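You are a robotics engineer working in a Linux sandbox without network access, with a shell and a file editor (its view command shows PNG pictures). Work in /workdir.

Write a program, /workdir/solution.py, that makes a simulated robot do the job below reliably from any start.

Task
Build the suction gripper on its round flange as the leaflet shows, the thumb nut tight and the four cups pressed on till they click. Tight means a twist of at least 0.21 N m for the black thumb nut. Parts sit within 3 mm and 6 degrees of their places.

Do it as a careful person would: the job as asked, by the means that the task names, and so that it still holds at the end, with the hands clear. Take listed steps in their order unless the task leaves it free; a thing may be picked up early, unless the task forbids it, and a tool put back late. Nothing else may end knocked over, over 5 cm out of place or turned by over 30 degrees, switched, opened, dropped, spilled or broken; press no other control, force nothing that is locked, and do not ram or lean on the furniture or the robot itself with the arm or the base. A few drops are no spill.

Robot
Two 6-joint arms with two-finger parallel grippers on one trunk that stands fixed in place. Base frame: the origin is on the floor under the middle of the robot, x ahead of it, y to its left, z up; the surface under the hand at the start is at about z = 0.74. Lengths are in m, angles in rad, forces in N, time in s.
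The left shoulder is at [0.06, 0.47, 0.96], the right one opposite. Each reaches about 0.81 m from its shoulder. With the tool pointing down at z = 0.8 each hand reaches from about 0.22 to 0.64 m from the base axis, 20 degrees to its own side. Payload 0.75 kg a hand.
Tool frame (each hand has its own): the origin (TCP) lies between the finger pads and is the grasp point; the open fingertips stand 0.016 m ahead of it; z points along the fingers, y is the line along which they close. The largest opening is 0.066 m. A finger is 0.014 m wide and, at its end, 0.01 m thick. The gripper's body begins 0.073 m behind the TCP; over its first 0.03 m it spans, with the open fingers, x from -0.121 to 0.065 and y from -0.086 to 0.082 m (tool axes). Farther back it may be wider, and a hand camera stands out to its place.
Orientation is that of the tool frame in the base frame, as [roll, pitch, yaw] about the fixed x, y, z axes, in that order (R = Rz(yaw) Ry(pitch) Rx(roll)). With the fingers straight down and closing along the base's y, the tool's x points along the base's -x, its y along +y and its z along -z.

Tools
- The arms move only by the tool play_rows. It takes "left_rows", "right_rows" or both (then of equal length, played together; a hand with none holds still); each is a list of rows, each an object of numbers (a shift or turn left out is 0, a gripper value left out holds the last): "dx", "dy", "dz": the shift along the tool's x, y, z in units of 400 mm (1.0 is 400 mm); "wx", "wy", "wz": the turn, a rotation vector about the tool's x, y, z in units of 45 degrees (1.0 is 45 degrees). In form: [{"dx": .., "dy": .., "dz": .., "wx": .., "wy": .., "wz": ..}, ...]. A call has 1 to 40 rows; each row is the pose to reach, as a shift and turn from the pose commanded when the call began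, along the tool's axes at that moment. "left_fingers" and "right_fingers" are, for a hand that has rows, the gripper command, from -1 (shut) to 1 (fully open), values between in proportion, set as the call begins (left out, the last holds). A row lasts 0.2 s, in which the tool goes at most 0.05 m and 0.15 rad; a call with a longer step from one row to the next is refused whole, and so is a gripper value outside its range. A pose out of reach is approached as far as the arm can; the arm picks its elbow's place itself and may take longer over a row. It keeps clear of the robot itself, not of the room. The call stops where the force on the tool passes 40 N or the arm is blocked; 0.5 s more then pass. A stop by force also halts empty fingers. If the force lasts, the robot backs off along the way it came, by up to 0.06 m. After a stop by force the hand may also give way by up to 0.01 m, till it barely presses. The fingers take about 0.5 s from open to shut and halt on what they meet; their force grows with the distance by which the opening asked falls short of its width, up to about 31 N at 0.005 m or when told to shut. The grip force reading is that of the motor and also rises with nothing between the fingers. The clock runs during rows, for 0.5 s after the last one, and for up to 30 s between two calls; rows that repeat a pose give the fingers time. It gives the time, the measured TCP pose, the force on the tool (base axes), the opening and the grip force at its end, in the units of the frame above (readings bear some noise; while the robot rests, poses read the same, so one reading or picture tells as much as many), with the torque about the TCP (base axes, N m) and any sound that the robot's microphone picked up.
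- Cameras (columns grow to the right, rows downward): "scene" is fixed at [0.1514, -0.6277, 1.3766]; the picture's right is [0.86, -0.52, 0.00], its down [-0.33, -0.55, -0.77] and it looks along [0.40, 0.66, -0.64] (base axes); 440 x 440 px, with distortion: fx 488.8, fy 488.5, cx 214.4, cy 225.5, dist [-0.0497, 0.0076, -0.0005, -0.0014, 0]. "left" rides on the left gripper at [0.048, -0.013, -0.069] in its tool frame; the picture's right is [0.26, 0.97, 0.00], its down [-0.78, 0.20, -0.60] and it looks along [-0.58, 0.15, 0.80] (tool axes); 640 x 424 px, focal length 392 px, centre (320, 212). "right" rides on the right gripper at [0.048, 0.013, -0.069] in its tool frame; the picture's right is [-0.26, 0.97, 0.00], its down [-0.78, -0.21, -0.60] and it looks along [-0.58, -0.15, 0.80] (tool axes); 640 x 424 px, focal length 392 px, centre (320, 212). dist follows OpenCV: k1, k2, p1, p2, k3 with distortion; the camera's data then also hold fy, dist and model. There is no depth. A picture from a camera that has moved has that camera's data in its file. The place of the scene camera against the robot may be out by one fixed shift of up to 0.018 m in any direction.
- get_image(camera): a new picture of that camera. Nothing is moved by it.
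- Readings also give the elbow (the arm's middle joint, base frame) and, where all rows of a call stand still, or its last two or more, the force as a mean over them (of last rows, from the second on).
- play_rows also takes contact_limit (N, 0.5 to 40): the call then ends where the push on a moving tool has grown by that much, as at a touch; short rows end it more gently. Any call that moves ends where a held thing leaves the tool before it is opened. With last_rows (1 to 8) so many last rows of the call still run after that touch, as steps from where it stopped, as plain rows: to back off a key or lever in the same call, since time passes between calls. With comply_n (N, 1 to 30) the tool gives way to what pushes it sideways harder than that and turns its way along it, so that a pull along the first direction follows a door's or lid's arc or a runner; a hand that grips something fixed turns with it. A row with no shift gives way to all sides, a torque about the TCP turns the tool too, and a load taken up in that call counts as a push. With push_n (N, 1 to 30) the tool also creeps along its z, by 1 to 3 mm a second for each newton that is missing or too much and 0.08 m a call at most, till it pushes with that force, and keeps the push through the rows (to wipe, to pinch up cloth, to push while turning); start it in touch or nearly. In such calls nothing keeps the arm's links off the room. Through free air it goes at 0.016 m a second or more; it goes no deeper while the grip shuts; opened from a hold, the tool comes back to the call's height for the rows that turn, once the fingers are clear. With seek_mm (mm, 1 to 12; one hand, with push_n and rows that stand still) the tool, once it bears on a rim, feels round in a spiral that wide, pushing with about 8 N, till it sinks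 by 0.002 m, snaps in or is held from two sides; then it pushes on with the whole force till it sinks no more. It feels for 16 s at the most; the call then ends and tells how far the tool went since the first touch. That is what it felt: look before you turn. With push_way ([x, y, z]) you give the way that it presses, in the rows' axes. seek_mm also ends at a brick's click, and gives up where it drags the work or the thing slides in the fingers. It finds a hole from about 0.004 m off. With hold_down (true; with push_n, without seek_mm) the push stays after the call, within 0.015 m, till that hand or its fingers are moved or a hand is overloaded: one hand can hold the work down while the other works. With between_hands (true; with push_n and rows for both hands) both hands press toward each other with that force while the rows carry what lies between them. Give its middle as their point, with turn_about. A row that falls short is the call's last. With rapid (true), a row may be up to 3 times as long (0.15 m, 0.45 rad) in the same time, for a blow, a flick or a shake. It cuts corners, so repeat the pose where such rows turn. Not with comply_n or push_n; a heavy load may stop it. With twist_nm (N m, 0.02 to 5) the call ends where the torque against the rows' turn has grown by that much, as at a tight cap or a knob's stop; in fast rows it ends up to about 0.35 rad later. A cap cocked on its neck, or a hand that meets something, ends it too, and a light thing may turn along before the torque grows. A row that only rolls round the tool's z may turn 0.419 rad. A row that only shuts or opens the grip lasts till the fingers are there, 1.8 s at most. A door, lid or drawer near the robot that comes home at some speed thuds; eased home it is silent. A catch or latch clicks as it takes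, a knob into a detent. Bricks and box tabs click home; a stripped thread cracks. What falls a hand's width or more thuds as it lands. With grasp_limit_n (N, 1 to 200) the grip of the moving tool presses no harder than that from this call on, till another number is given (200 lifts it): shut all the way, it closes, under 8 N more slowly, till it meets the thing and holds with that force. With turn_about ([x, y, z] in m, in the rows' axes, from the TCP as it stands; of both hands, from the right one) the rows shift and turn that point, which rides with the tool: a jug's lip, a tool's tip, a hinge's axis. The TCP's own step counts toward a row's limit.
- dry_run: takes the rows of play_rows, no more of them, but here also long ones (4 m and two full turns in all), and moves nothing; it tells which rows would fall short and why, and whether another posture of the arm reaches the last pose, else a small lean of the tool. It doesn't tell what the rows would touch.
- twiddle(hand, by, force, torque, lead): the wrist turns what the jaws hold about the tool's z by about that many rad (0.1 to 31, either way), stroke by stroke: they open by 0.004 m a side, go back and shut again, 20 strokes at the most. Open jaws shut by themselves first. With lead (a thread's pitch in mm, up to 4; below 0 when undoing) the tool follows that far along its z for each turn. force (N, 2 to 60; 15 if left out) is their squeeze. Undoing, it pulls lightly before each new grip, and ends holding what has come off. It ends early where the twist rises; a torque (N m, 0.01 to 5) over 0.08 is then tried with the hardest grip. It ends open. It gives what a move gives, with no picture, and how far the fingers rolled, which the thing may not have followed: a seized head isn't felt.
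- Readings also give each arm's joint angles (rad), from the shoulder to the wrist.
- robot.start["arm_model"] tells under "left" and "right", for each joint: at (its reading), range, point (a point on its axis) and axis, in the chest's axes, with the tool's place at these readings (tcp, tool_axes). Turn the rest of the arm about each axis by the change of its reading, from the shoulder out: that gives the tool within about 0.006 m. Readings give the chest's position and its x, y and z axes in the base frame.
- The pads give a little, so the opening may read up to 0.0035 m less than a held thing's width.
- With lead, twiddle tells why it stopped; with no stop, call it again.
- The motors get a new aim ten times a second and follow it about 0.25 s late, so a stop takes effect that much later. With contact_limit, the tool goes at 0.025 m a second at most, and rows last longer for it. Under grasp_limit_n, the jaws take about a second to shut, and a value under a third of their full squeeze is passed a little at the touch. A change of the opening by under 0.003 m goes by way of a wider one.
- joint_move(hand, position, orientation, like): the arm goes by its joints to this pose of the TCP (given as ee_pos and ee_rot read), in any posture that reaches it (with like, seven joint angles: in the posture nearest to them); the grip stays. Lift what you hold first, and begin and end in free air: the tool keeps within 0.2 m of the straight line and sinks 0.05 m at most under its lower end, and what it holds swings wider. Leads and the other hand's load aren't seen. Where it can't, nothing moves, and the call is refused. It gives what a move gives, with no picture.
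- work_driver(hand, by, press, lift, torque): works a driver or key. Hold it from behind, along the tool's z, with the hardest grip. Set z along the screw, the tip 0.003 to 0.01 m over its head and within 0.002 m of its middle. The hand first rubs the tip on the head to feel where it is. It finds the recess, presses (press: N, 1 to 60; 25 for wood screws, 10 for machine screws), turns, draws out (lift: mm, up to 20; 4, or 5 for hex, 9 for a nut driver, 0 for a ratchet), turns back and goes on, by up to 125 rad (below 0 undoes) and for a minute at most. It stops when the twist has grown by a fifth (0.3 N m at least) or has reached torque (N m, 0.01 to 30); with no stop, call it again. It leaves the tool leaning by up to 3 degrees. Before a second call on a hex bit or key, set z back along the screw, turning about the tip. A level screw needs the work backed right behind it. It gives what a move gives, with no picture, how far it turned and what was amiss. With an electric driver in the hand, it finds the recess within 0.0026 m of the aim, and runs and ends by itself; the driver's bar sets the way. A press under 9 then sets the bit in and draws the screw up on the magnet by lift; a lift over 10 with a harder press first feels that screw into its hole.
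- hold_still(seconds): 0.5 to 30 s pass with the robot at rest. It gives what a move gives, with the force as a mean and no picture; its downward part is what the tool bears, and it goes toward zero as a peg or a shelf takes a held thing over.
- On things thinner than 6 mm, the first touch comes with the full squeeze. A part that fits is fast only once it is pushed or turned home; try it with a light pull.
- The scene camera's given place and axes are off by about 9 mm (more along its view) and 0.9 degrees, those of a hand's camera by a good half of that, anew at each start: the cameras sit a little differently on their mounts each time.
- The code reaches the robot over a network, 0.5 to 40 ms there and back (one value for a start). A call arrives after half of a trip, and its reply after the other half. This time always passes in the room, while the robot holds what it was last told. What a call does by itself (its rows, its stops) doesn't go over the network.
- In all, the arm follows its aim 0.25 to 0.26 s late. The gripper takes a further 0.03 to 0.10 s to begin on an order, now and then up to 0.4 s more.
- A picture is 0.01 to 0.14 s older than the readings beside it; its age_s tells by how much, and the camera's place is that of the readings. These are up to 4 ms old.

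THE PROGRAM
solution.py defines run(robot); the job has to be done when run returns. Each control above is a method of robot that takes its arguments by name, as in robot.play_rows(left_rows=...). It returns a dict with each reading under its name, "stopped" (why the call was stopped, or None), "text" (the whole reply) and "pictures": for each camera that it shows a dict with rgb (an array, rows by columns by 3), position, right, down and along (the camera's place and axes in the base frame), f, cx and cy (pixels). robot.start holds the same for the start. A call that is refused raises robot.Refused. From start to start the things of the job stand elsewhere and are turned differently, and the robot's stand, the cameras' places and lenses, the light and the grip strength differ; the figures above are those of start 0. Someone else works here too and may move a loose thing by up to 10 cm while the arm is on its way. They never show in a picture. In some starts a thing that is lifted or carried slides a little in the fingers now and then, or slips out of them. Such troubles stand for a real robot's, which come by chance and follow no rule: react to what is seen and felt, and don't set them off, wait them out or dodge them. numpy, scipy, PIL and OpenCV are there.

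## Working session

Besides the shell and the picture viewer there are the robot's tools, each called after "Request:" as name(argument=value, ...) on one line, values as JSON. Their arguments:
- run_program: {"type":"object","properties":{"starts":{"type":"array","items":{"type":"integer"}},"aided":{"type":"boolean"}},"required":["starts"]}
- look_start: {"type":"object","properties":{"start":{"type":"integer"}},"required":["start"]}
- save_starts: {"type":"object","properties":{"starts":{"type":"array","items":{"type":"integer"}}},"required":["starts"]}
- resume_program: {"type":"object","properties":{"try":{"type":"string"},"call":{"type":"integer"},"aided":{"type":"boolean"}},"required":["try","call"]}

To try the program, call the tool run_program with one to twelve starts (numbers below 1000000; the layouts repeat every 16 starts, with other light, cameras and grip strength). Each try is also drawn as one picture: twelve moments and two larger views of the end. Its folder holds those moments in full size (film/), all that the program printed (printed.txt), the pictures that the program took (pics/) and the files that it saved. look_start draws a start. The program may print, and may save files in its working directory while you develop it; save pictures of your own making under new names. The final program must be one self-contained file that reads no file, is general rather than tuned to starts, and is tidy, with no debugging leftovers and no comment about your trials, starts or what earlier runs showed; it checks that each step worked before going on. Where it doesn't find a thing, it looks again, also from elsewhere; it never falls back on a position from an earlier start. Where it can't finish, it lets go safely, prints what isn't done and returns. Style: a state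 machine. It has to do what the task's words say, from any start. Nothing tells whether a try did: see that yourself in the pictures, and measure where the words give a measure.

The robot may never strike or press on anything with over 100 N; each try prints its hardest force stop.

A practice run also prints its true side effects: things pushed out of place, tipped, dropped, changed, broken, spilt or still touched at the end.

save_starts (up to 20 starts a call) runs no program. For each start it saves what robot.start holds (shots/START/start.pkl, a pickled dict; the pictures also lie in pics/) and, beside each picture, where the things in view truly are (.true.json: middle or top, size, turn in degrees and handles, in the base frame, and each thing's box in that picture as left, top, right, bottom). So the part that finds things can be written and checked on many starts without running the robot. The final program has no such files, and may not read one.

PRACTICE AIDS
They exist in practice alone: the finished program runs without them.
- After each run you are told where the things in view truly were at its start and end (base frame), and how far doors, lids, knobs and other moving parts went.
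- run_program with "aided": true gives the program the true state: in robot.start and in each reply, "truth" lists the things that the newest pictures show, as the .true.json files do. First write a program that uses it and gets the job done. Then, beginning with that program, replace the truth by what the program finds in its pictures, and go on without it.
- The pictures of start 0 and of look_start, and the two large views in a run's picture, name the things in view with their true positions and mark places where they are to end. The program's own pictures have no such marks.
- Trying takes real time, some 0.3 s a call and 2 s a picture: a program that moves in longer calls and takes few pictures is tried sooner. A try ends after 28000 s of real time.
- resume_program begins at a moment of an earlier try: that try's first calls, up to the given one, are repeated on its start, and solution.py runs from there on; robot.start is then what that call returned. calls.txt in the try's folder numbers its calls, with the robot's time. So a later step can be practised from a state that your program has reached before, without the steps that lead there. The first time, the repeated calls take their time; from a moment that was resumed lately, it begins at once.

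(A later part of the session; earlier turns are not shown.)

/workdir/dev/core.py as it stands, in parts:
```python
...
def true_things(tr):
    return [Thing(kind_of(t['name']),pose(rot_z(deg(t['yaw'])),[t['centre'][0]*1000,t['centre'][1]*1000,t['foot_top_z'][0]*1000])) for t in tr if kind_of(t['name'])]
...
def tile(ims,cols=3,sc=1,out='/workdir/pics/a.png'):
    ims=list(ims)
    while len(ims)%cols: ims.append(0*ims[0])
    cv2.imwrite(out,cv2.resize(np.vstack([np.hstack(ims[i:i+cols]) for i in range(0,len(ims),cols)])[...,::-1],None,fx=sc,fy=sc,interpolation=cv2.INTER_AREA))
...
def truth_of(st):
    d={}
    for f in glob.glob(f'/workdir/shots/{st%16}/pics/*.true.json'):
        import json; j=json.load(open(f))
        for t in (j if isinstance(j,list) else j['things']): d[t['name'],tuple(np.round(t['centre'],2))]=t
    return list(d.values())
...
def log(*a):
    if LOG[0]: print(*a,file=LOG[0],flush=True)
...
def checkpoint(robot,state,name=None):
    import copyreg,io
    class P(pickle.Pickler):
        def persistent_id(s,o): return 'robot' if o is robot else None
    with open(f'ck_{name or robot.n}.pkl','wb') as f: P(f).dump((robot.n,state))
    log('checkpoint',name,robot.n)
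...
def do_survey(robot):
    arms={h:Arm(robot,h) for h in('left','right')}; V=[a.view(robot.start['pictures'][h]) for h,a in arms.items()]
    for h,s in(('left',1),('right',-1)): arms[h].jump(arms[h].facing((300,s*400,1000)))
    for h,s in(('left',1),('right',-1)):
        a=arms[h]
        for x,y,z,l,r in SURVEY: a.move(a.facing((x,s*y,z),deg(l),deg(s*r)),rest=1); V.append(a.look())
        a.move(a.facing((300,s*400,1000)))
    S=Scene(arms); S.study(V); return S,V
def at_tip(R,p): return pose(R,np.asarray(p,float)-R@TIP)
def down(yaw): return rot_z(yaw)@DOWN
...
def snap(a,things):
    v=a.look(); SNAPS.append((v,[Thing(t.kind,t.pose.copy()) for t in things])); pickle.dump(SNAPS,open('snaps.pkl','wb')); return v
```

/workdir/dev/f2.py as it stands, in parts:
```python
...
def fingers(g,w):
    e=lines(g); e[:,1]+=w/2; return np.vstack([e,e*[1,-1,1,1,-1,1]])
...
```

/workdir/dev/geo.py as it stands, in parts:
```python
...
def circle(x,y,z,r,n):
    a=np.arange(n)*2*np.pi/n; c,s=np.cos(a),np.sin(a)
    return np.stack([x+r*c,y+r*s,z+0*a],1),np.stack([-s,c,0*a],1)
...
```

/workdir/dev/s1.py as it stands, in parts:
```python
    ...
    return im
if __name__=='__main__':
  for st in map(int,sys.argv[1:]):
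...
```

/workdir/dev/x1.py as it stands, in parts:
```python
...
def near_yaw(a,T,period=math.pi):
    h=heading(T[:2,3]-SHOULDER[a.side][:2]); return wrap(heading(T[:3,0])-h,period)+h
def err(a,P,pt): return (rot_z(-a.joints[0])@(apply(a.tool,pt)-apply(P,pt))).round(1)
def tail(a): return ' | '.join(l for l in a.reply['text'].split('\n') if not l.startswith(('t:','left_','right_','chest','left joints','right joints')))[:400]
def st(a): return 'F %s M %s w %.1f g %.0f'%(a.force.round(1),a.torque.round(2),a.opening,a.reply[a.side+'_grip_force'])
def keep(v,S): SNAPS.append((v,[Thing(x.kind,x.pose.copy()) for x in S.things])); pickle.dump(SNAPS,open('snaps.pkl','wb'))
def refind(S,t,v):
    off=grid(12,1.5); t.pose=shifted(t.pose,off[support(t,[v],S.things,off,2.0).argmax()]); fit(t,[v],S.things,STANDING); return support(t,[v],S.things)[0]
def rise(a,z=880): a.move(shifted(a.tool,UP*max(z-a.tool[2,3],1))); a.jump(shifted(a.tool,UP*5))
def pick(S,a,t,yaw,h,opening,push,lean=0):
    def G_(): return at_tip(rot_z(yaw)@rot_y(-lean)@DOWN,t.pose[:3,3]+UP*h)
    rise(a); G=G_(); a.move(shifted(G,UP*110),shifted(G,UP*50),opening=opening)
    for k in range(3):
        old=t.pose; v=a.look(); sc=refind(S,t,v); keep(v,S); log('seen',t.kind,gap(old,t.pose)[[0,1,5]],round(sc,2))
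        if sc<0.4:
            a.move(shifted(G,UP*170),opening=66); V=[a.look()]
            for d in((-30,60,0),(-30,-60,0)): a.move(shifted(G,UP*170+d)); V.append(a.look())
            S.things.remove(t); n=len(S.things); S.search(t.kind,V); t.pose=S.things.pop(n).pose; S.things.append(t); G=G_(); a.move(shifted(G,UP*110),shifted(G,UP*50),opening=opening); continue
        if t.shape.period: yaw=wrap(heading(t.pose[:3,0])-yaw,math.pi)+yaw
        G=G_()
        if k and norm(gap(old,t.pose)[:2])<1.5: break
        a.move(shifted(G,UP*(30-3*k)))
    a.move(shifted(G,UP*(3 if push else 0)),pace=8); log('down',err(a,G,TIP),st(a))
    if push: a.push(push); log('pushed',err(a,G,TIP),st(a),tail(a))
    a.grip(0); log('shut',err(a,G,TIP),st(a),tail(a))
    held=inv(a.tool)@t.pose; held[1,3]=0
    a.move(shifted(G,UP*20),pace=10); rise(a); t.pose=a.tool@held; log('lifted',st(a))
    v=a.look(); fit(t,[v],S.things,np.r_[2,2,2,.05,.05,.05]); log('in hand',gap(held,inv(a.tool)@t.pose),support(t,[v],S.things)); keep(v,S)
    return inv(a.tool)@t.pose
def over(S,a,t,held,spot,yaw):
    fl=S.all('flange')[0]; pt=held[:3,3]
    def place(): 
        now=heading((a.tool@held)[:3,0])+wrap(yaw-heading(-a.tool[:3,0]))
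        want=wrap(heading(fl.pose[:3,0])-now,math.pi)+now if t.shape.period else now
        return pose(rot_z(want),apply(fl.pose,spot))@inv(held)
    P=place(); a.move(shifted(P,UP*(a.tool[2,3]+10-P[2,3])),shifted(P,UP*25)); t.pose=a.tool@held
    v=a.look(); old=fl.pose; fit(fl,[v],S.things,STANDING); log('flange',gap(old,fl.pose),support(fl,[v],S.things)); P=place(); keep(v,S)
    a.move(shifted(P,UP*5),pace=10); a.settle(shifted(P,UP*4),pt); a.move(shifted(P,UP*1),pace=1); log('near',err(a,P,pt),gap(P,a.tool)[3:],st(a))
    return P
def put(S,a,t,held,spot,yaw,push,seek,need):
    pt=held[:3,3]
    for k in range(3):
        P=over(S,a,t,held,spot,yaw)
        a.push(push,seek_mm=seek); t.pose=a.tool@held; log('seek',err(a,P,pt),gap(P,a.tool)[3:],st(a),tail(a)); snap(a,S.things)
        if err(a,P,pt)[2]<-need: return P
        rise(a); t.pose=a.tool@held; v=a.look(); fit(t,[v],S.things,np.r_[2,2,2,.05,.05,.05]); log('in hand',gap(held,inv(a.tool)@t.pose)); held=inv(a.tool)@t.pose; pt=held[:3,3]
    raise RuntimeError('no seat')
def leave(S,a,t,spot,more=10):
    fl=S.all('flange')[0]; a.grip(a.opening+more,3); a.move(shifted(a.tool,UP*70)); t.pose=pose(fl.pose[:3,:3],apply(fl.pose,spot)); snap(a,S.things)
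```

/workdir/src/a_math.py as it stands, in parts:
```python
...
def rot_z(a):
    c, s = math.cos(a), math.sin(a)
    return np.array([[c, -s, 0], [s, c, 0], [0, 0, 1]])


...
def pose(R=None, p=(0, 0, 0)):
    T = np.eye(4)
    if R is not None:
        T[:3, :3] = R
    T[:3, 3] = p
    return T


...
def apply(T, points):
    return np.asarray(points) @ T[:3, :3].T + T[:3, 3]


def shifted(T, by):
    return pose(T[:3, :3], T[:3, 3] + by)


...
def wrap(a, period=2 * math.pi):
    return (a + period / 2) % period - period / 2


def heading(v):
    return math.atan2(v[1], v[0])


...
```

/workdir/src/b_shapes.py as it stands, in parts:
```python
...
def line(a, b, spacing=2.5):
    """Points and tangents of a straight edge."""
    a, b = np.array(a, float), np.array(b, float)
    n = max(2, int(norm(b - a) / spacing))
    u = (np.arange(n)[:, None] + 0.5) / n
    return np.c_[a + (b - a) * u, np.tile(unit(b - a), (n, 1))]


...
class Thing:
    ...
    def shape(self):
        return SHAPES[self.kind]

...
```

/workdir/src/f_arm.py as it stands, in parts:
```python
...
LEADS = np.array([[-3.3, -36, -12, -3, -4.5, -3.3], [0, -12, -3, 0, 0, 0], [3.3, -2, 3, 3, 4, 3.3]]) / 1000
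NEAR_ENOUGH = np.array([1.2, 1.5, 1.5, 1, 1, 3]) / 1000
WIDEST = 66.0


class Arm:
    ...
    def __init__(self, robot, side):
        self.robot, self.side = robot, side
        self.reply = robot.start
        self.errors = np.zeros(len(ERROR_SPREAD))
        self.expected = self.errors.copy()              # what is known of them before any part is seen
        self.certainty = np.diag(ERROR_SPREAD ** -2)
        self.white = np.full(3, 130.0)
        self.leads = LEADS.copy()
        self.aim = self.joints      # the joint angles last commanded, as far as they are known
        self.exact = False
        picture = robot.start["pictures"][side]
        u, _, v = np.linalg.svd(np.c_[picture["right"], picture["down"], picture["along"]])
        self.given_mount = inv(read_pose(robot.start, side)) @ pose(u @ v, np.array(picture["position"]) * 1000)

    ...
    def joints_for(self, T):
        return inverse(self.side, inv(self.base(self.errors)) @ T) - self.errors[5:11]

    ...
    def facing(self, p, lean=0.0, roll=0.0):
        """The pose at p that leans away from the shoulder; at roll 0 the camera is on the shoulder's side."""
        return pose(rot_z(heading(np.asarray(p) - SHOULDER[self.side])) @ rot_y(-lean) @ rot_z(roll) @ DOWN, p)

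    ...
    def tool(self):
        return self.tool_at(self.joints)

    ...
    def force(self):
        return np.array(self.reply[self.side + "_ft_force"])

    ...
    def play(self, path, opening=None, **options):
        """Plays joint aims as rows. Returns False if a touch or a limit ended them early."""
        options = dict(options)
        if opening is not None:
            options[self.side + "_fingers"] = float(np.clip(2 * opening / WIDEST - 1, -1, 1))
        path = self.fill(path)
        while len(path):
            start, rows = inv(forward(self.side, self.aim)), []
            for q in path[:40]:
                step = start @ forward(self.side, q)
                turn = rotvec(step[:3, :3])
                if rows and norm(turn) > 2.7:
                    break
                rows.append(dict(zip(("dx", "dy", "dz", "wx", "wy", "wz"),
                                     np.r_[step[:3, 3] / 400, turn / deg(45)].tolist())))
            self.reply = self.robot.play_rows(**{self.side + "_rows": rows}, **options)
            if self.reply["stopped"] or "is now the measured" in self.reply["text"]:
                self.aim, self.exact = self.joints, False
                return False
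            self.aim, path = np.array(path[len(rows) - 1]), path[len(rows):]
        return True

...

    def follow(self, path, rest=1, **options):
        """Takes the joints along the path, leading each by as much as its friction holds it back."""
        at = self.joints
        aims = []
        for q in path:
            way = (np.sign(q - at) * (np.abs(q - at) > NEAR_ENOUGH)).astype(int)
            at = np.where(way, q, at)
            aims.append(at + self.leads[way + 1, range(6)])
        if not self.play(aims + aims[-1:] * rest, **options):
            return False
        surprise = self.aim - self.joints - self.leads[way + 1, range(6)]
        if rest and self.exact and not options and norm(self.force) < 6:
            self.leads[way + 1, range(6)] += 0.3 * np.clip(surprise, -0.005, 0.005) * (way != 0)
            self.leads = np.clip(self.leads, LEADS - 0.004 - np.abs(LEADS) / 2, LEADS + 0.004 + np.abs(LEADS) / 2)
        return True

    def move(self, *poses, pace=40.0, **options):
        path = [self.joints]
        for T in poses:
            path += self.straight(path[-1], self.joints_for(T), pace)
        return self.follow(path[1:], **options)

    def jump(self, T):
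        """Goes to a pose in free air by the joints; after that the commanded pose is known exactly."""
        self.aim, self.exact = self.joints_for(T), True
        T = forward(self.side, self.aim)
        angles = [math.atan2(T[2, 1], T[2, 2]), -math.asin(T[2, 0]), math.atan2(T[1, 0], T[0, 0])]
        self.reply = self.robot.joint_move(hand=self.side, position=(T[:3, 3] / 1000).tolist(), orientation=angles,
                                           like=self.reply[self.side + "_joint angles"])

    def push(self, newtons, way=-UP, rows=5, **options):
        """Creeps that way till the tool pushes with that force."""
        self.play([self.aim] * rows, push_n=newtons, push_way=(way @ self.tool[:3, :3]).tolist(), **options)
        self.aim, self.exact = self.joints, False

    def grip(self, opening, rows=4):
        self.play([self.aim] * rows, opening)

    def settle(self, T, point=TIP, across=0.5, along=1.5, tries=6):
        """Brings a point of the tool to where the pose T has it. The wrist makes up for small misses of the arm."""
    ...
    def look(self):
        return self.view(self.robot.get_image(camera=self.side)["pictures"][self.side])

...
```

View /workdir/pics/a.png

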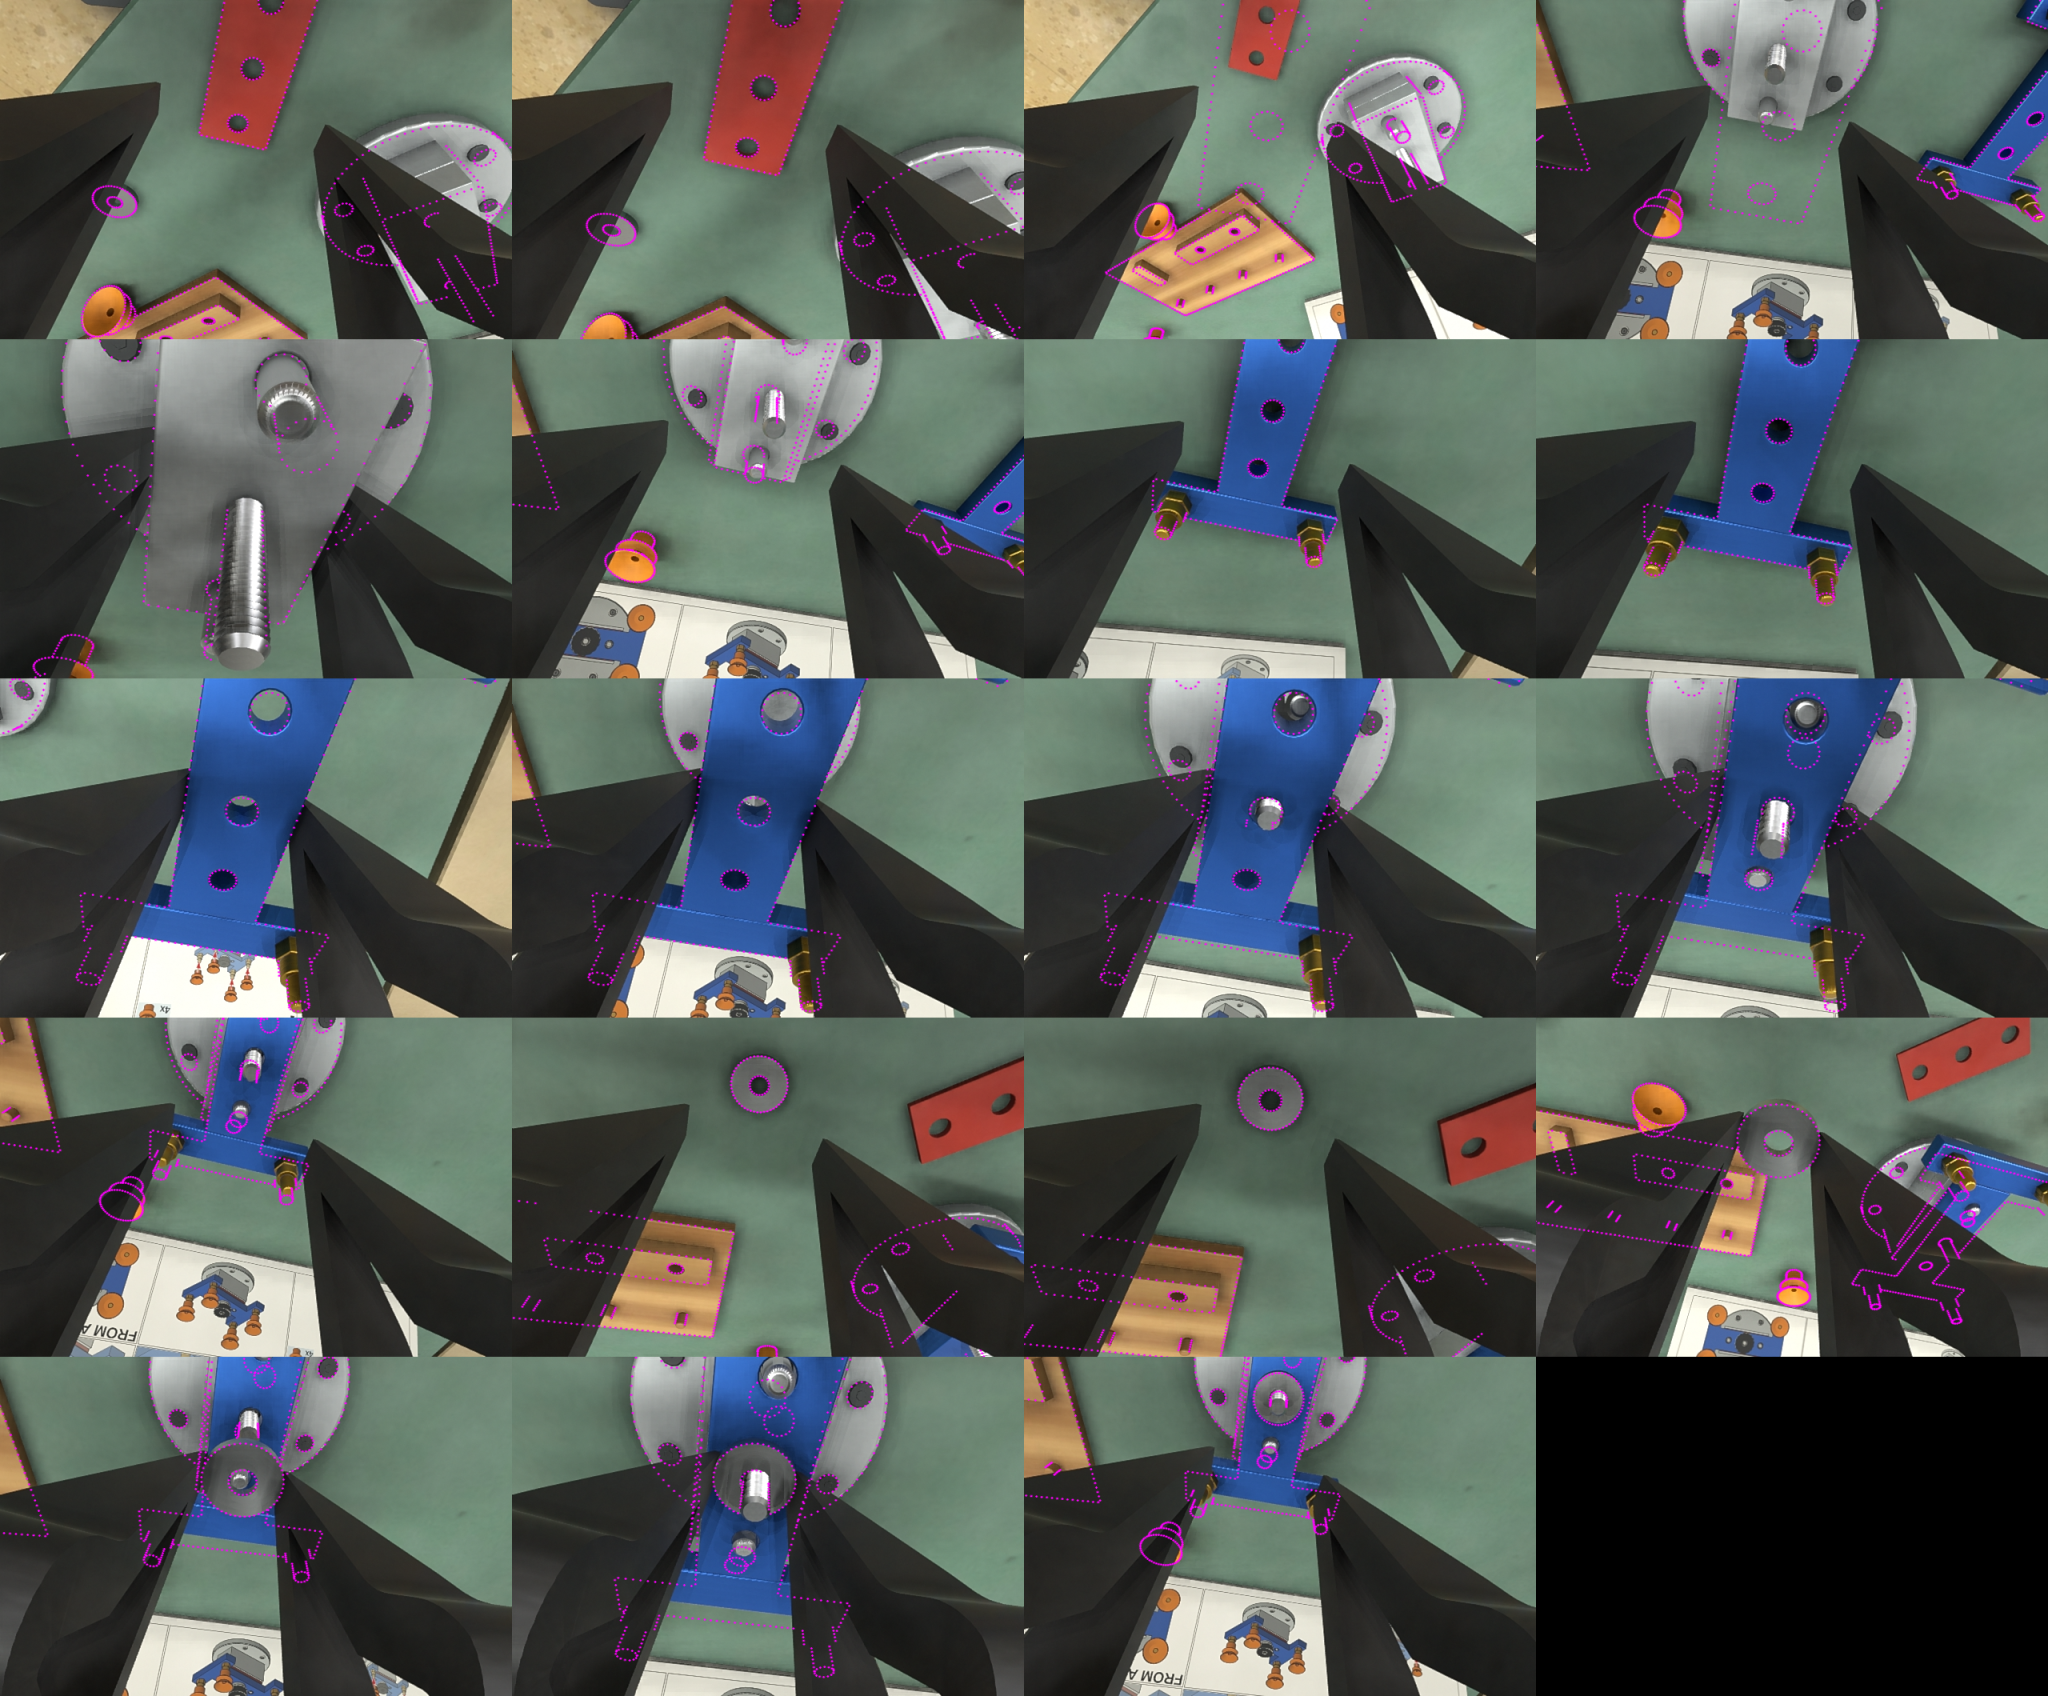

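```bash
cd /workdir
python3 - <<'E'
s=open('src/f_arm.py').read()
a=s.index('    def follow('); b=s.index('    def move(')
s=s[:a]+'''    def follow(self, path, **options):
        """Takes the joints along the path, leading each by as much as its friction holds it back."""
        at = self.joints
        aims = []
        for q in path:
            way = (np.sign(q - at) * (np.abs(q - at) > NEAR_ENOUGH)).astype(int)
            at = np.where(way, q, at)
            aims.append(at + LEADS[way + 1, range(6)])
        if not self.play(aims + aims[-1:], **options) or self.force[2] > PRESSING:
            return False
        miss = self.joints - at     # it tells that the commanded pose is not quite where it was thought to be
        self.aim = self.aim + 0.6 * np.clip(miss, -0.03, 0.03) * ((way != 0) | (np.abs(miss) > 0.003))
        return True

'''+s[b:]
s=s.replace("        self.leads = LEADS.copy()\n","").replace("        self.exact = False\n","").replace("self.aim, self.exact = self.joints, False","self.aim = self.joints").replace("self.aim, self.exact = self.joints_for(T), True","self.aim = self.joints_for(T)")
s=s.replace("WIDEST = 66.0","WIDEST = 66.0\nPRESSING = 8.0      # an upward force beyond this is not the joints' friction")
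s=s.replace('''        self.play([self.aim] * rows, opening)
''','''        """Eases off whatever the tool presses on and sets the fingers."""
        self.follow([self.joints])
        self.follow([self.joints] * rows, opening=opening)
''')
open('src/f_arm.py','w').write(s)
s=open('dev/core.py').read().replace(",rest=1","");open('dev/core.py','w').write(s)
s=open('dev/x1.py').read()
s=s.replace('''    a.move(shifted(G,UP*(3 if push else 0)),pace=8); log('down',err(a,G,TIP),st(a))
    if push: a.push(push); log('pushed',err(a,G,TIP),st(a),tail(a))
''','''    for z in (10,3,0): a.move(shifted(G,UP*z),pace=8); log('  down',z,err(a,shifted(G,UP*z),TIP),st(a))
    for k in range(3):
        if err(a,G,TIP)[2]>1: a.move(G); log('  more',err(a,G,TIP),st(a))
''')
s=s.replace("a.move(shifted(P,UP*5),pace=10); a.settle(shifted(P,UP*4),pt); a.move(shifted(P,UP*1),pace=1);","[(a.move(shifted(P,UP*z),pace=8),log('  down',z,err(a,shifted(P,UP*z),pt))) for z in (14,8,4,1.5)];")
s=s.replace("; a.jump(shifted(a.tool,UP*5))","")
s+='''
def set_down(S,a,t,held,xy,yaw):
    now=heading((a.tool@held)[:3,0])+wrap(yaw-heading(-a.tool[:3,0]))
    P=pose(rot_z(now),[*xy,TABLE])@inv(held); a.move(shifted(P,UP*100),shifted(P,UP*20))
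    for z in (8,2,0): a.move(shifted(P,UP*z),pace=8); log('  down',z,err(a,shifted(P,UP*z),held[:3,3]),st(a))
    t.pose=pose(rot_z(now),(a.tool@held)[:3,3]*(1,1,0)+UP*TABLE); a.grip(a.opening+10); a.move(shifted(P,UP*100))
'''
open('dev/x1.py','w').write(s)
E
cat > solution.py <<'E'
import sys; sys.path.insert(0,'/workdir/dev')
from x1 import *
@guarded
def run(robot):
    S,V=do_survey(robot); checkpoint(robot,S,'survey')
    a=S.arms['left']; b=S.arms['right']; fl=S.all('flange')[0]; pins=sorted(S.all('pin'),key=lambda t:-t.pose[1,3]); yaw=near_yaw(a,fl.pose)
    for t,s,y in zip(pins,(1,-1),(yaw,deg(-80))):
        held=pick(S,a,t,y,18,24,0); put(S,a,t,held,[s*HOLE_X,0,BLOCK_TOP],yaw,3,3,8); leave(S,a,t,[s*HOLE_X,0,28])
    checkpoint(robot,S,'pins')
    for kind,h,op,push,z in(('gasket',0.8,50,2,42),('frame',3,50,0,46),('washer',0.8,40,2,58)):
        t=S.all(kind)[0]; log(kind)
        held=pick(S,a,t,near_yaw(a,t.pose if t.shape.period else fl.pose),h,op,push); P=put(S,a,t,held,[0,0,STUD_TOP],yaw,3,3,6)
        if err(a,P,held[:3,3])[2]>z-STUD_TOP+4:
            a.push(3,seek_mm=2); log('again',err(a,P,held[:3,3]),gap(P,a.tool)[3:],st(a),tail(a)); t.pose=a.tool@held; snap(a,S.things)
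        leave(S,a,t,[0,0,z]); checkpoint(robot,S,kind)
    rise(a); a.move(a.facing((300,400,950)))
    t=S.all('nut')[0]; held=pick(S,b,t,deg(60),3,50,0); set_down(S,b,t,held,(300,15),deg(60)); b.move(b.facing((300,-400,950)))
    held=pick(S,a,t,yaw,3,50,0); pt=held[:3,3]
    P=over(S,a,t,held,[0,0,STUD_TOP],yaw)
    a.push(3,seek_mm=3); t.pose=a.tool@held; log('seek',err(a,P,pt),gap(P,a.tool)[3:],st(a),tail(a)); snap(a,S.things)
    checkpoint(robot,(S,held,P),'nut')
    for k in range(5):
        a.reply=robot.twiddle(hand='left',by=(4,20,31,31,10)[k],force=15,torque=0.3,lead=1.25); a.aim=a.joints
        log('twiddle',err(a,P,pt),gap(P,a.tool)[3:],st(a),tail(a)); t.pose=a.tool@held; snap(a,S.things)
    a.move(shifted(a.tool,UP*70)); v=snap(a,S.things); fit(fl,[v],S.things,STANDING); log(fl.pose[:3,3],heading(fl.pose[:3,0]))
    checkpoint(robot,S,'tight')
E
```

```text
(no output)
```

Request:
run_program(starts=[30])

```text
start 30: the program ran to its end; ended at 302 s after 162 calls; force stops 0; side effects: sg frame is still touched; picture: runs/015_start30/film.png
truly, at the start (base frame, m): gripper flange middle [0.402, 0.155, 0.777], turned -12.0 degrees; dowel pin middle [0.496, 0.157, 0.755], turned -103.0 degrees; dowel pin middle [0.519, 0.106, 0.755], turned -121.0 degrees; red gasket middle [0.285, 0.134, 0.742], turned -55.0 degrees; blue cup frame middle [0.442, 0.313, 0.758], turned -15.0 degrees; thick washer middle [0.292, 0.025, 0.742], turned -159.0 degrees; black thumb nut middle [0.293, -0.143, 0.747], turned -124.0 degrees; orange suction cup middle [0.305, 0.23, 0.754], turned 77.0 degrees; orange suction cup middle [0.355, -0.06, 0.753], turned 34.0 degrees; orange suction cup middle [0.498, -0.261, 0.754], turned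 136.0 degrees; orange suction cup middle [0.527, 0.066, 0.754], turned 6.0 degrees; wooden rest block middle [0.325, 0.3, 0.747], turned -90.0 degrees; wooden parts board middle [0.431, -0.08, 0.749], turned -93.0 degrees; gripper leaflet middle [0.692, 0.143, 0.873], turned -99.0 degrees
truly, at the end (base frame, m): gripper flange middle [0.413, 0.144, 0.777], turned -11.0 degrees; dowel pin middle [0.387, 0.15, 0.783], turned -102.0 degrees; dowel pin middle [0.44, 0.139, 0.783], turned -45.0 degrees; red gasket middle [0.414, 0.145, 0.784], turned -12.0 degrees; blue cup frame middle [0.392, 0.148, 0.868], turned -2.0 degrees; thick washer middle [0.292, 0.025, 0.742], turned -159.0 degrees; black thumb nut middle [0.293, -0.143, 0.747], turned -124.0 degrees; orange suction cup middle [0.305, 0.23, 0.754], turned 77.0 degrees; orange suction cup middle [0.355, -0.06, 0.753], turned 34.0 degrees; orange suction cup middle [0.498, -0.261, 0.754], turned 136.0 degrees; orange suction cup middle [0.527, 0.066, 0.754], turned 6.0 degrees; wooden rest block middle [0.325, 0.3, 0.747], turned -90.0 degrees; wooden parts board middle [0.431, -0.08, 0.749], turned -93.0 degrees; new element middle [0.395, -0.49, 0.767], turned -90.0 degrees; gripper leaflet middle [0.692, 0.143, 0.873], turned -99.0 degrees; clogged element middle [0.435, -0.64, 0.799], turned -90.0 degrees
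ERR RuntimeError('no seat')
```

```bash
cd /workdir; cat runs/015_start30/log.txt | sed 's/; the commanded pose is now the measured one//; s/the left tool went since the first touch/went/' | cut -c1-420
```

```text
checkpoint survey 32
seen pin [-0.23   0.479  0.001] 0.52
seen pin [0.349 0.085 0.001] 0.49
  down 10 [-1.1 -0.1 -1.9] F [0.8 0.3 1.7] M [0.08 0.05 0.  ] w 23.7 g 0
  down 3 [ 0.3 -1.1  0.3] F [ 1.6 -0.5  1.9] M [ 0.1   0.08 -0.01] w 23.7 g 0
  down 0 [-0.8  0.8 -2.8] F [-0.2 -0.9  1.2] M [0.04 0.09 0.  ] w 23.7 g 0
shut [-1.2  0.8 -2.7] F [0.  0.6 0.3] M [0.01 0.02 0.01] w 6.8 g 21 
lifted F [-1.9  0.9 -2.3] M [-0.05 -0.13  0.  ] w 6.8 g 21
in hand [-0.594  0.189  0.444  0.02  -0.006  0.   ] [0.341]
flange [-0.091  0.52   0.209 -0.     0.    -0.   ] [0.837]
  down 14 [ 1.5 -0.2  3.3]
  down 8 [0.8 0.1 3.1]
  down 4 [0.8 1.5 0.4]
  down 1.5 [0.8 0.6 0.6]
near [0.8 0.6 2.1] [-0.002 -0.003  0.003] F [ 0.8 -0.7  1.3] M [ 0.12  0.08 -0.01] w 6.8 g 22
seek [  0.2  -2.9 -14.5] [ 0.005  0.005 -0.006] F [0.6 4.  1. ] M [-0.06 -0.11  0.02] w 6.8 g 21 went: [-0.0021, -0.0025, -0.0001]
seen pin [-0.183  0.199 -0.002] 0.48
seen pin [ 0.213 -0.487  0.001] 0.52
  down 10 [0.9 0.7 1.9] F [ 2.8 -1.   1.2] M [ 0.13  0.07 -0.01] w 23.5 g 0
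  down 3 [ 0.9 -0.8  0.7] F [ 1.8 -1.6  1.4] M [ 0.08  0.08 -0.02] w 23.5 g 0
  down 0 [0.4 0.4 0.1] F [-1.1  1.2  0.6] M [0.02 0.03 0.03] w 23.5 g 0
shut [ 0.5 -0.4  1.4] F [-4.8  4.1  0.4] M [ 0.01 -0.03  0.  ] w 6.7 g 21 
lifted F [-5.6  5.  -1.8] M [-0.07 -0.09 -0.01] w 6.7 g 22
in hand [-0.165 -0.021  0.139  0.001  0.003 -0.   ] [0.485]
flange [ 0.251 -0.372  0.006  0.     0.     0.013] [0.009]
  down 14 [ 0.4  0.2 -0.9]
  down 8 [-1.4  0.1 -0.5]
  down 4 [1.1 0.2 2.2]
  down 1.5 [ 0.9 -0.8  1.2]
near [ 0.9 -0.8  2.7] [-0.005 -0.    -0.   ] F [ 0.8 -1.4  2. ] M [ 0.06  0.08 -0.04] w 6.7 g 21
seek [-1.4 -3.7 -5.8] [0.003 0.006 0.001] F [-7.6  3.3  2.5] M [-0.05  0.01 -0.02] w 6.9 g 21 went: [-0.0036, -0.0008, -0.005]
in hand [-0.033  0.189  0.053  0.008  0.002 -0.   ]
flange [ 0.09  -2.504  0.011  0.     0.    -0.001] [0.792]
  down 14 [ 1.   0.7 -0.6]
  down 8 [ 1.5 -0.2  1.1]
  down 4 [ 2.  -0.2  0.9]
  down 1.5 [-0.1  0.1 -0.4]
near [-0.1  0.1  1.1] [-0.003 -0.004  0.001] F [ 1.2 -1.   1.6] M [0.09 0.1  0.03] w 6.9 g 21
seek [ -2.4  -2.6 -10.2] [0.007 0.005 0.004] F [-0.9  1.8  2.1] M [-0.08 -0.01  0.02] w 6.9 g 21 went: [-0.0034, -0.0004, -0.0054] | stopped in row 5 (left hand): it sank and bears again, or is held from two sides
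checkpoint pins 92
gasket
seen gasket [ 0.049  0.534 -0.004] 0.84
seen gasket [-0.242  0.365 -0.   ] 0.85
  down 10 [-1.3  1.9 -0.6] F [-2.7  2.8  1.9] M [ 0.13  0.04 -0.03] w 49.8 g 0
  down 3 [0.2 0.4 0.1] F [-0.7  1.   1.3] M [0.08 0.1  0.01] w 49.8 g 0
  down 0 [0.7 0.4 0.3] F [-0.3  2.3  1.8] M [0.07 0.08 0.03] w 49.8 g 0
shut [1.9 0.3 0.4] F [-1.4  2.7  0.3] M [-0.06 -0.04 -0.03] w 33.4 g 21 
lifted F [ 1.3  0.9 -2.6] M [-0.09 -0.07 -0.02] w 33.4 g 21
in hand [ 0.012 -0.085 -1.245  0.002 -0.003 -0.004] [0.832]
flange [ 4.083 -1.616  0.02   0.     0.    -0.049] [0.479]
  down 14 [ 0.   0.1 -0.5]
  down 8 [ 1.  -1.9  0.1]
  down 4 [-0.9  1.  -2.6]
  down 1.5 [ 1.1 -0.3 -0.3]
near [ 1.1 -0.3  1.2] [ 0.001 -0.004 -0.005] F [ 4.5 -3.2 -0.9] M [0.08 0.1  0.01] w 33.4 g 21
seek [  5.6  -0.4 -13.3] [-0.019 -0.027 -0.006] F [-0.9  1.2  0.3] M [-0.07 -0.06  0.  ] w 33.4 g 21 went: [0.0019, -0.002, -0.0136] | stopped in row 5 (left hand): it sank and bears again, or is held from two sides
again [  8.6  -0.8 -20.9] [-0.022 -0.046 -0.001] F [-0.5  0.4  0.2] M [-0.07 -0.05 -0.02] w 33.4 g 20 went: [-0.0005, -0.0008, -0.007] | stopped in row 5 (left hand): it sank and bears again, or is held from two sides
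checkpoint gasket 119
frame
seen frame [ 0.092  0.1   -0.002] 0.69
seen frame [0.347 0.061 0.001] 0.68
  down 10 [-0.3  0.2 -0.8] F [-2.8  0.9  2. ] M [0.03 0.14 0.02] w 50.3 g 0
  down 3 [ 1.3 -0.2  1. ] F [ 0.6 -1.   1.3] M [ 0.05  0.12 -0.06] w 50.3 g 0
  down 0 [ 0.8 -0.1  0.1] F [0.2 0.7 1.6] M [ 0.03  0.04 -0.01] w 50.3 g 0
shut [ 0.9  0.4 -0.1] F [-1.9  0.6 -0.6] M [-0.06 -0.07  0.02] w 31.8 g 22 
lifted F [-0.6  0.5 -4.8] M [-0.07 -0.09  0.01] w 31.8 g 21
in hand [ 0.392 -0.015 -1.02   0.001  0.003 -0.001] [0.75]
flange [-2.823 -0.842 -0.032 -0.001  0.     0.142] [0.095]
  down 14 [ 1.1  0.3 -0.5]
  down 8 [ 1.   0.2 -0.6]
  down 4 [0.3 0.2 0.4]
  down 1.5 [-0.5  0.2 -0. ]
near [-0.5  0.2  1.5] [0.003 0.002 0.001] F [-1.8  3.6  1. ] M [0.02 0.04 0.  ] w 31.8 g 21
seek [-2.5  7.7  3.4] [0.004 0.004 0.001] F [-3.5  3.6 -1.7] M [-0.09 -0.03  0.03] w 31.8 g 21 went: [0.0037, 0.0069, 0.002]
in hand [ 0.044  0.038 -0.009 -0.002 -0.001  0.   ]
flange [-2.412 -1.896 -0.01  -0.    -0.     0.07 ] [0.001]
  down 14 [0.9 0.8 1.8]
  down 8 [-0.4  0.1  1.4]
  down 4 [0.3 0.1 0.1]
  down 1.5 [-0.4  0.3 -0.5]
near [-0.4  0.3  1. ] [-0.001 -0.001 -0.003] F [ 1.3 -0.7  5.1] M [0.07 0.06 0.03] w 31.8 g 21
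seek [-3.3  7.8  1.1] [0.006 0.005 0.004] F [-5.3  4.6  4.5] M [0.05 0.08 0.  ] w 31.8 g 21 went: [0.0031, 0.0074, 0.0]
in hand [-0.522  0.14   2.989 -0.003 -0.018  0.   ]
flange [-0.419  0.097  0.001  0.     0.     0.015] [0.073]
  down 14 [ 0.7 -0.1  1.2]
  down 8 [0.7 1.3 2. ]
  down 4 [-0.5  0.5  0.7]
  down 1.5 [0.1 0.7 0.5]
near [0.1 0.7 2. ] [ 0.    -0.     0.004] F [1.  0.2 7.1] M [0.02 0.05 0.03] w 31.8 g 21
seek [-4.7 -5.5  0.5] [ 0.004  0.005 -0.007] F [-2.   1.3  7.3] M [0.09 0.02 0.04] w 31.8 g 21 went: [-0.0077, -0.0012, -0.0017]
in hand [-0.385 -0.351  0.475  0.029 -0.031  0.004]
Traceback (most recent call last):
  File "/workdir/dev/core.py", line 85, in run
    try: fn(Counted(robot))
         ~~^^^^^^^^^^^^^^^^
  File "solution.py", line 12, in run
    held=pick(S,a,t,near_yaw(a,t.pose if t.shape.period else fl.pose),h,op,push); P=put(S,a,t,held,[0,0,STUD_TOP],yaw,3,3,6)
                                                                                    ~~~^^^^^^^^^^^^^^^^^^^^^^^^^^^^^^^^^^^^^
  File "/workdir/dev/x1.py", line 49, in put
    raise RuntimeError('no seat')
RuntimeError: no seat
```

```bash
cd /workdir/dev; export OMP_NUM_THREADS=1 OPENBLAS_NUM_THREADS=1; cat > maps.py <<'E'
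from core import *
def draw(things,sc=0.5,extra=()):
    im=np.full((int(560*sc),int(1000*sc),3),235,np.uint8)
    def px(p): return np.rint(np.c_[(500-p[:,1])*sc,(720-p[:,0])*sc]).astype(np.int32)
    for h in SHOULDER:
        for r in(560,606): cv2.circle(im,tuple(px(SHOULDER[h][None])[0].tolist()),int(r*sc),(180,180,180),1)
    col=dict(flange=(120,120,120),frame=(30,60,200),gasket=(200,30,30),board=(200,160,100),cup=(255,130,0),washer=(90,90,90),nut=(0,0,0),pin=(160,0,160),rest=(160,120,60))
    for t in sorted(things,key=lambda t:t.kind!='board'):
        for s in t.shape.skins: cv2.fillConvexPoly(im,cv2.convexHull(px(apply(t.pose,s))),col[t.kind])
    cv2.line(im,(0,int(520*sc)),(2000,int(520*sc)),(0,0,0),1); cv2.rectangle(im,(0,0),im.shape[1::-1],(0,0,0),1)
    for p in extra: cv2.circle(im,tuple(px(np.array([p]))[0].tolist()),3,(0,160,0),-1)
    return im
if __name__=='__main__':
    ims=[]
    for st in range(16):
        im=draw(true_things(truth_of(st)),.45); cv2.putText(im,str(st),(5,20),0,.7,(0,0,0),2); ims.append(im)
    tile(ims,4)
    for t in true_things(truth_of(8)): print(t.kind,t.pose[:3,3],round(math.degrees(heading(t.pose[:3,0]))))
E
python3 maps.py
```

```text
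flange [423.  58. 740.] -171
pin [ 341. -214.  740.] -119
pin [320. 161. 740.] 102
gasket [617. 185. 740.] 159
frame [497. 314. 740.] -103
washer [ 509. -282.  740.] -63
nut [322. 117. 740.] -120
cup [318. 281. 740.] -162
cup [ 618. -244.  740.] 179
cup [558.  28. 740.] -70
cup [544. 105. 740.] -20
rest [375. 250. 740.] -90
board [ 485. -125.  740.] -90
```

View /workdir/pics/a.png

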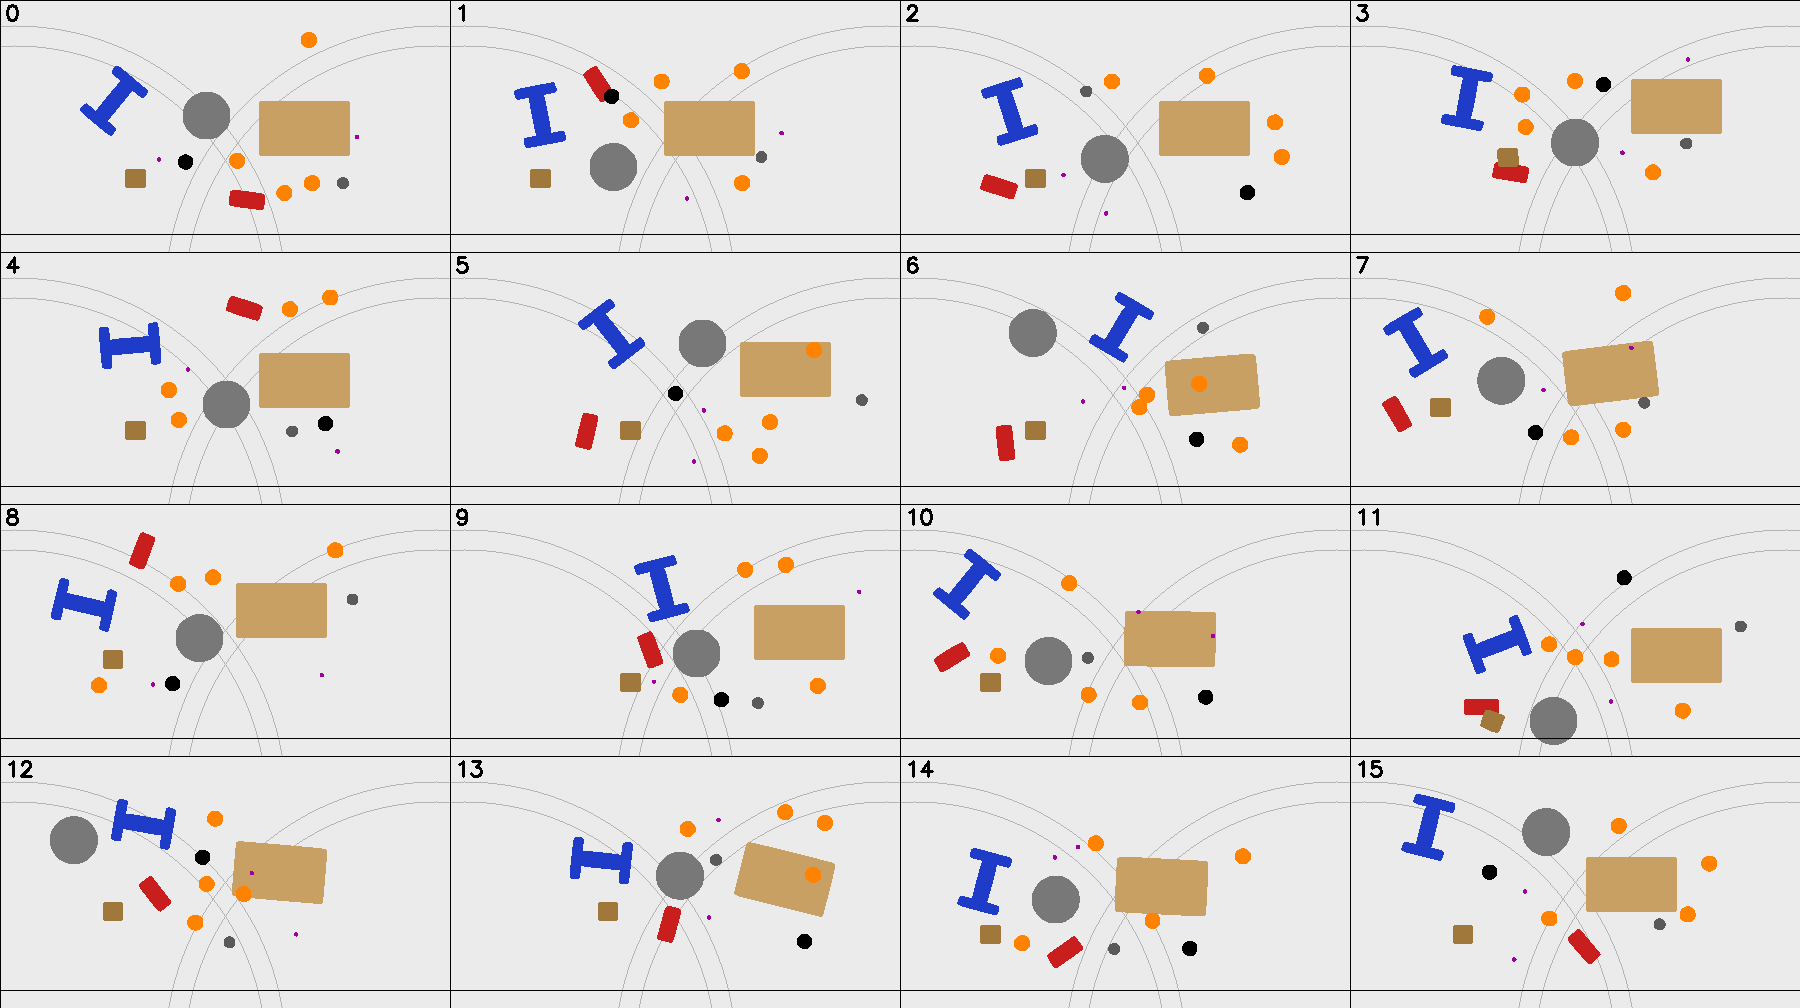

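```bash
cd /workdir; cat > solution.py <<'E'
import sys; sys.path.insert(0,'/workdir/dev')
from x1 import *
def still(a,tag): a.reply=a.robot.hold_still(seconds=1); log(tag,a.reply.get('left_mean force'))
@guarded
def run(robot):
    S,V=do_survey(robot); checkpoint(robot,S,'survey')
    a=S.arms['left']; fl=S.all('flange')[0]; yaw=near_yaw(a,fl.pose)
    G=at_tip(down(yaw),fl.pose[:3,3]+UP*100); a.move(shifted(G,UP*50),G); still(a,'empty down'); a.move(shifted(G,UP*30)); still(a,'empty up')
    held=pick(S,a,fl,yaw,25,60,0); still(a,'flange up'); a.move(shifted(a.tool,-UP*30)); still(a,'flange down')
    set_down(S,a,fl,held,(440,150),yaw); v=a.look(); log(refind(S,fl,v),fl.pose[:3,3]); keep(v,S)
    # cup on the frame
    fr=S.all('frame')[0]; t=min(S.all('cup'),key=lambda t:t.pose[0,3]); y=deg(-30)
    held=pick(S,a,t,y,13,50,0); pt=held[:3,3]
    barb=min((apply(fr.pose,[*b,BARB_TOP]) for b in BARBS),key=lambda p:norm(p-SHOULDER['left']))
    P=pose(rot_z(heading((a.tool@held)[:3,0])),barb)@inv(held); a.move(shifted(P,UP*80),shifted(P,UP*25)); t.pose=a.tool@held; snap(a,S.things)
    for z in (14,8,4,1.5,-1,-3,-5,-7,-9,-11,-12): a.move(shifted(P,UP*z),pace=8); log('  down',z,err(a,P,pt),st(a),tail(a))
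    t.pose=a.tool@held; snap(a,S.things)
    for f in (4,8,12,16): a.push(f,rows=12); log('push',f,err(a,P,pt),st(a),a.reply.get('left_mean force'),tail(a)); t.pose=a.tool@held; snap(a,S.things)
    a.grip(50); a.move(shifted(P,UP*70)); t.pose=pose(None,barb-UP*11); snap(a,S.things)
    # nut on the bare stud
    t=S.all('nut')[0]; held=pick(S,a,t,deg(0),3,50,0); pt=held[:3,3]; yaw=deg(-40)
    P=over(S,a,t,held,[0,0,STUD_TOP],yaw)
    a.push(3,rows=12); t.pose=a.tool@held; log('push',err(a,P,pt),gap(P,a.tool)[3:],st(a),tail(a)); snap(a,S.things)
    checkpoint(robot,(S,held,P),'nut')
    for k in range(8):
        a.reply=robot.twiddle(hand='left',by=(4,10,31,31,31,31,31,10)[k],force=15,torque=0.3,lead=1.25); a.aim=a.joints
        log('twiddle',err(a,P,pt),gap(P,a.tool)[3:],st(a),tail(a)); t.pose=a.tool@held; snap(a,S.things)
    a.move(shifted(a.tool,UP*70)); v=snap(a,S.things); fit(fl,[v],S.things,STANDING); log(fl.pose[:3,3],heading(fl.pose[:3,0]))
E
```

```text
(no output)
```

Request:
run_program(starts=[24])

```text
start 24: the program ran to its end; ended at 299 s after 138 calls; force stops 0; side effects: none; picture: runs/016_start24/film.png
truly, at the start (base frame, m): gripper flange middle [0.423, 0.058, 0.777], turned -171.0 degrees; dowel pin middle [0.341, -0.214, 0.755], turned -119.0 degrees; dowel pin middle [0.32, 0.161, 0.755], turned 102.0 degrees; red gasket middle [0.617, 0.185, 0.742], turned 159.0 degrees; blue cup frame middle [0.497, 0.315, 0.758], turned -103.0 degrees; thick washer middle [0.509, -0.282, 0.742], turned -63.0 degrees; black thumb nut middle [0.322, 0.118, 0.747], turned -120.0 degrees; orange suction cup middle [0.318, 0.281, 0.754], turned -162.0 degrees; orange suction cup middle [0.618, -0.244, 0.754],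 turned 180.0 degrees; orange suction cup middle [0.558, 0.029, 0.754], turned -70.0 degrees; orange suction cup middle [0.544, 0.106, 0.754], turned -20.0 degrees; wooden rest block middle [0.375, 0.25, 0.747], turned -90.0 degrees; wooden parts board middle [0.485, -0.125, 0.749], turned -90.0 degrees; gripper leaflet middle [0.792, 0.129, 0.873], turned -89.0 degrees
truly, at the end (base frame, m): gripper flange middle [0.453, 0.119, 0.777], turned -106.0 degrees; dowel pin middle [0.341, -0.214, 0.755], turned -119.0 degrees; dowel pin middle [0.32, 0.161, 0.755], turned 102.0 degrees; red gasket middle [0.617, 0.185, 0.742], turned 159.0 degrees; blue cup frame middle [0.499, 0.315, 0.758], turned -102.0 degrees; thick washer middle [0.509, -0.282, 0.742], turned -63.0 degrees; black thumb nut middle [0.453, 0.119, 0.815], turned 66.0 degrees; orange suction cup middle [0.478, 0.376, 0.78], turned -162.0 degrees; orange suction cup middle [0.618, -0.244, 0.754], turned 180.0 degrees; orange suction cup middle [0.558, 0.029, 0.754], turned -70.0 degrees; orange suction cup middle [0.544, 0.106, 0.754], turned -20.0 degrees; wooden rest block middle [0.375, 0.25, 0.747], turned -90.0 degrees; wooden parts board middle [0.485, -0.125, 0.749], turned -90.0 degrees; new element middle [0.445, -0.54, 0.767], turned -90.0 degrees; gripper leaflet middle [0.792, 0.129, 0.873], turned -89.0 degrees; clogged element middle [0.485, -0.69, 0.799], turned -90.0 degrees
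```

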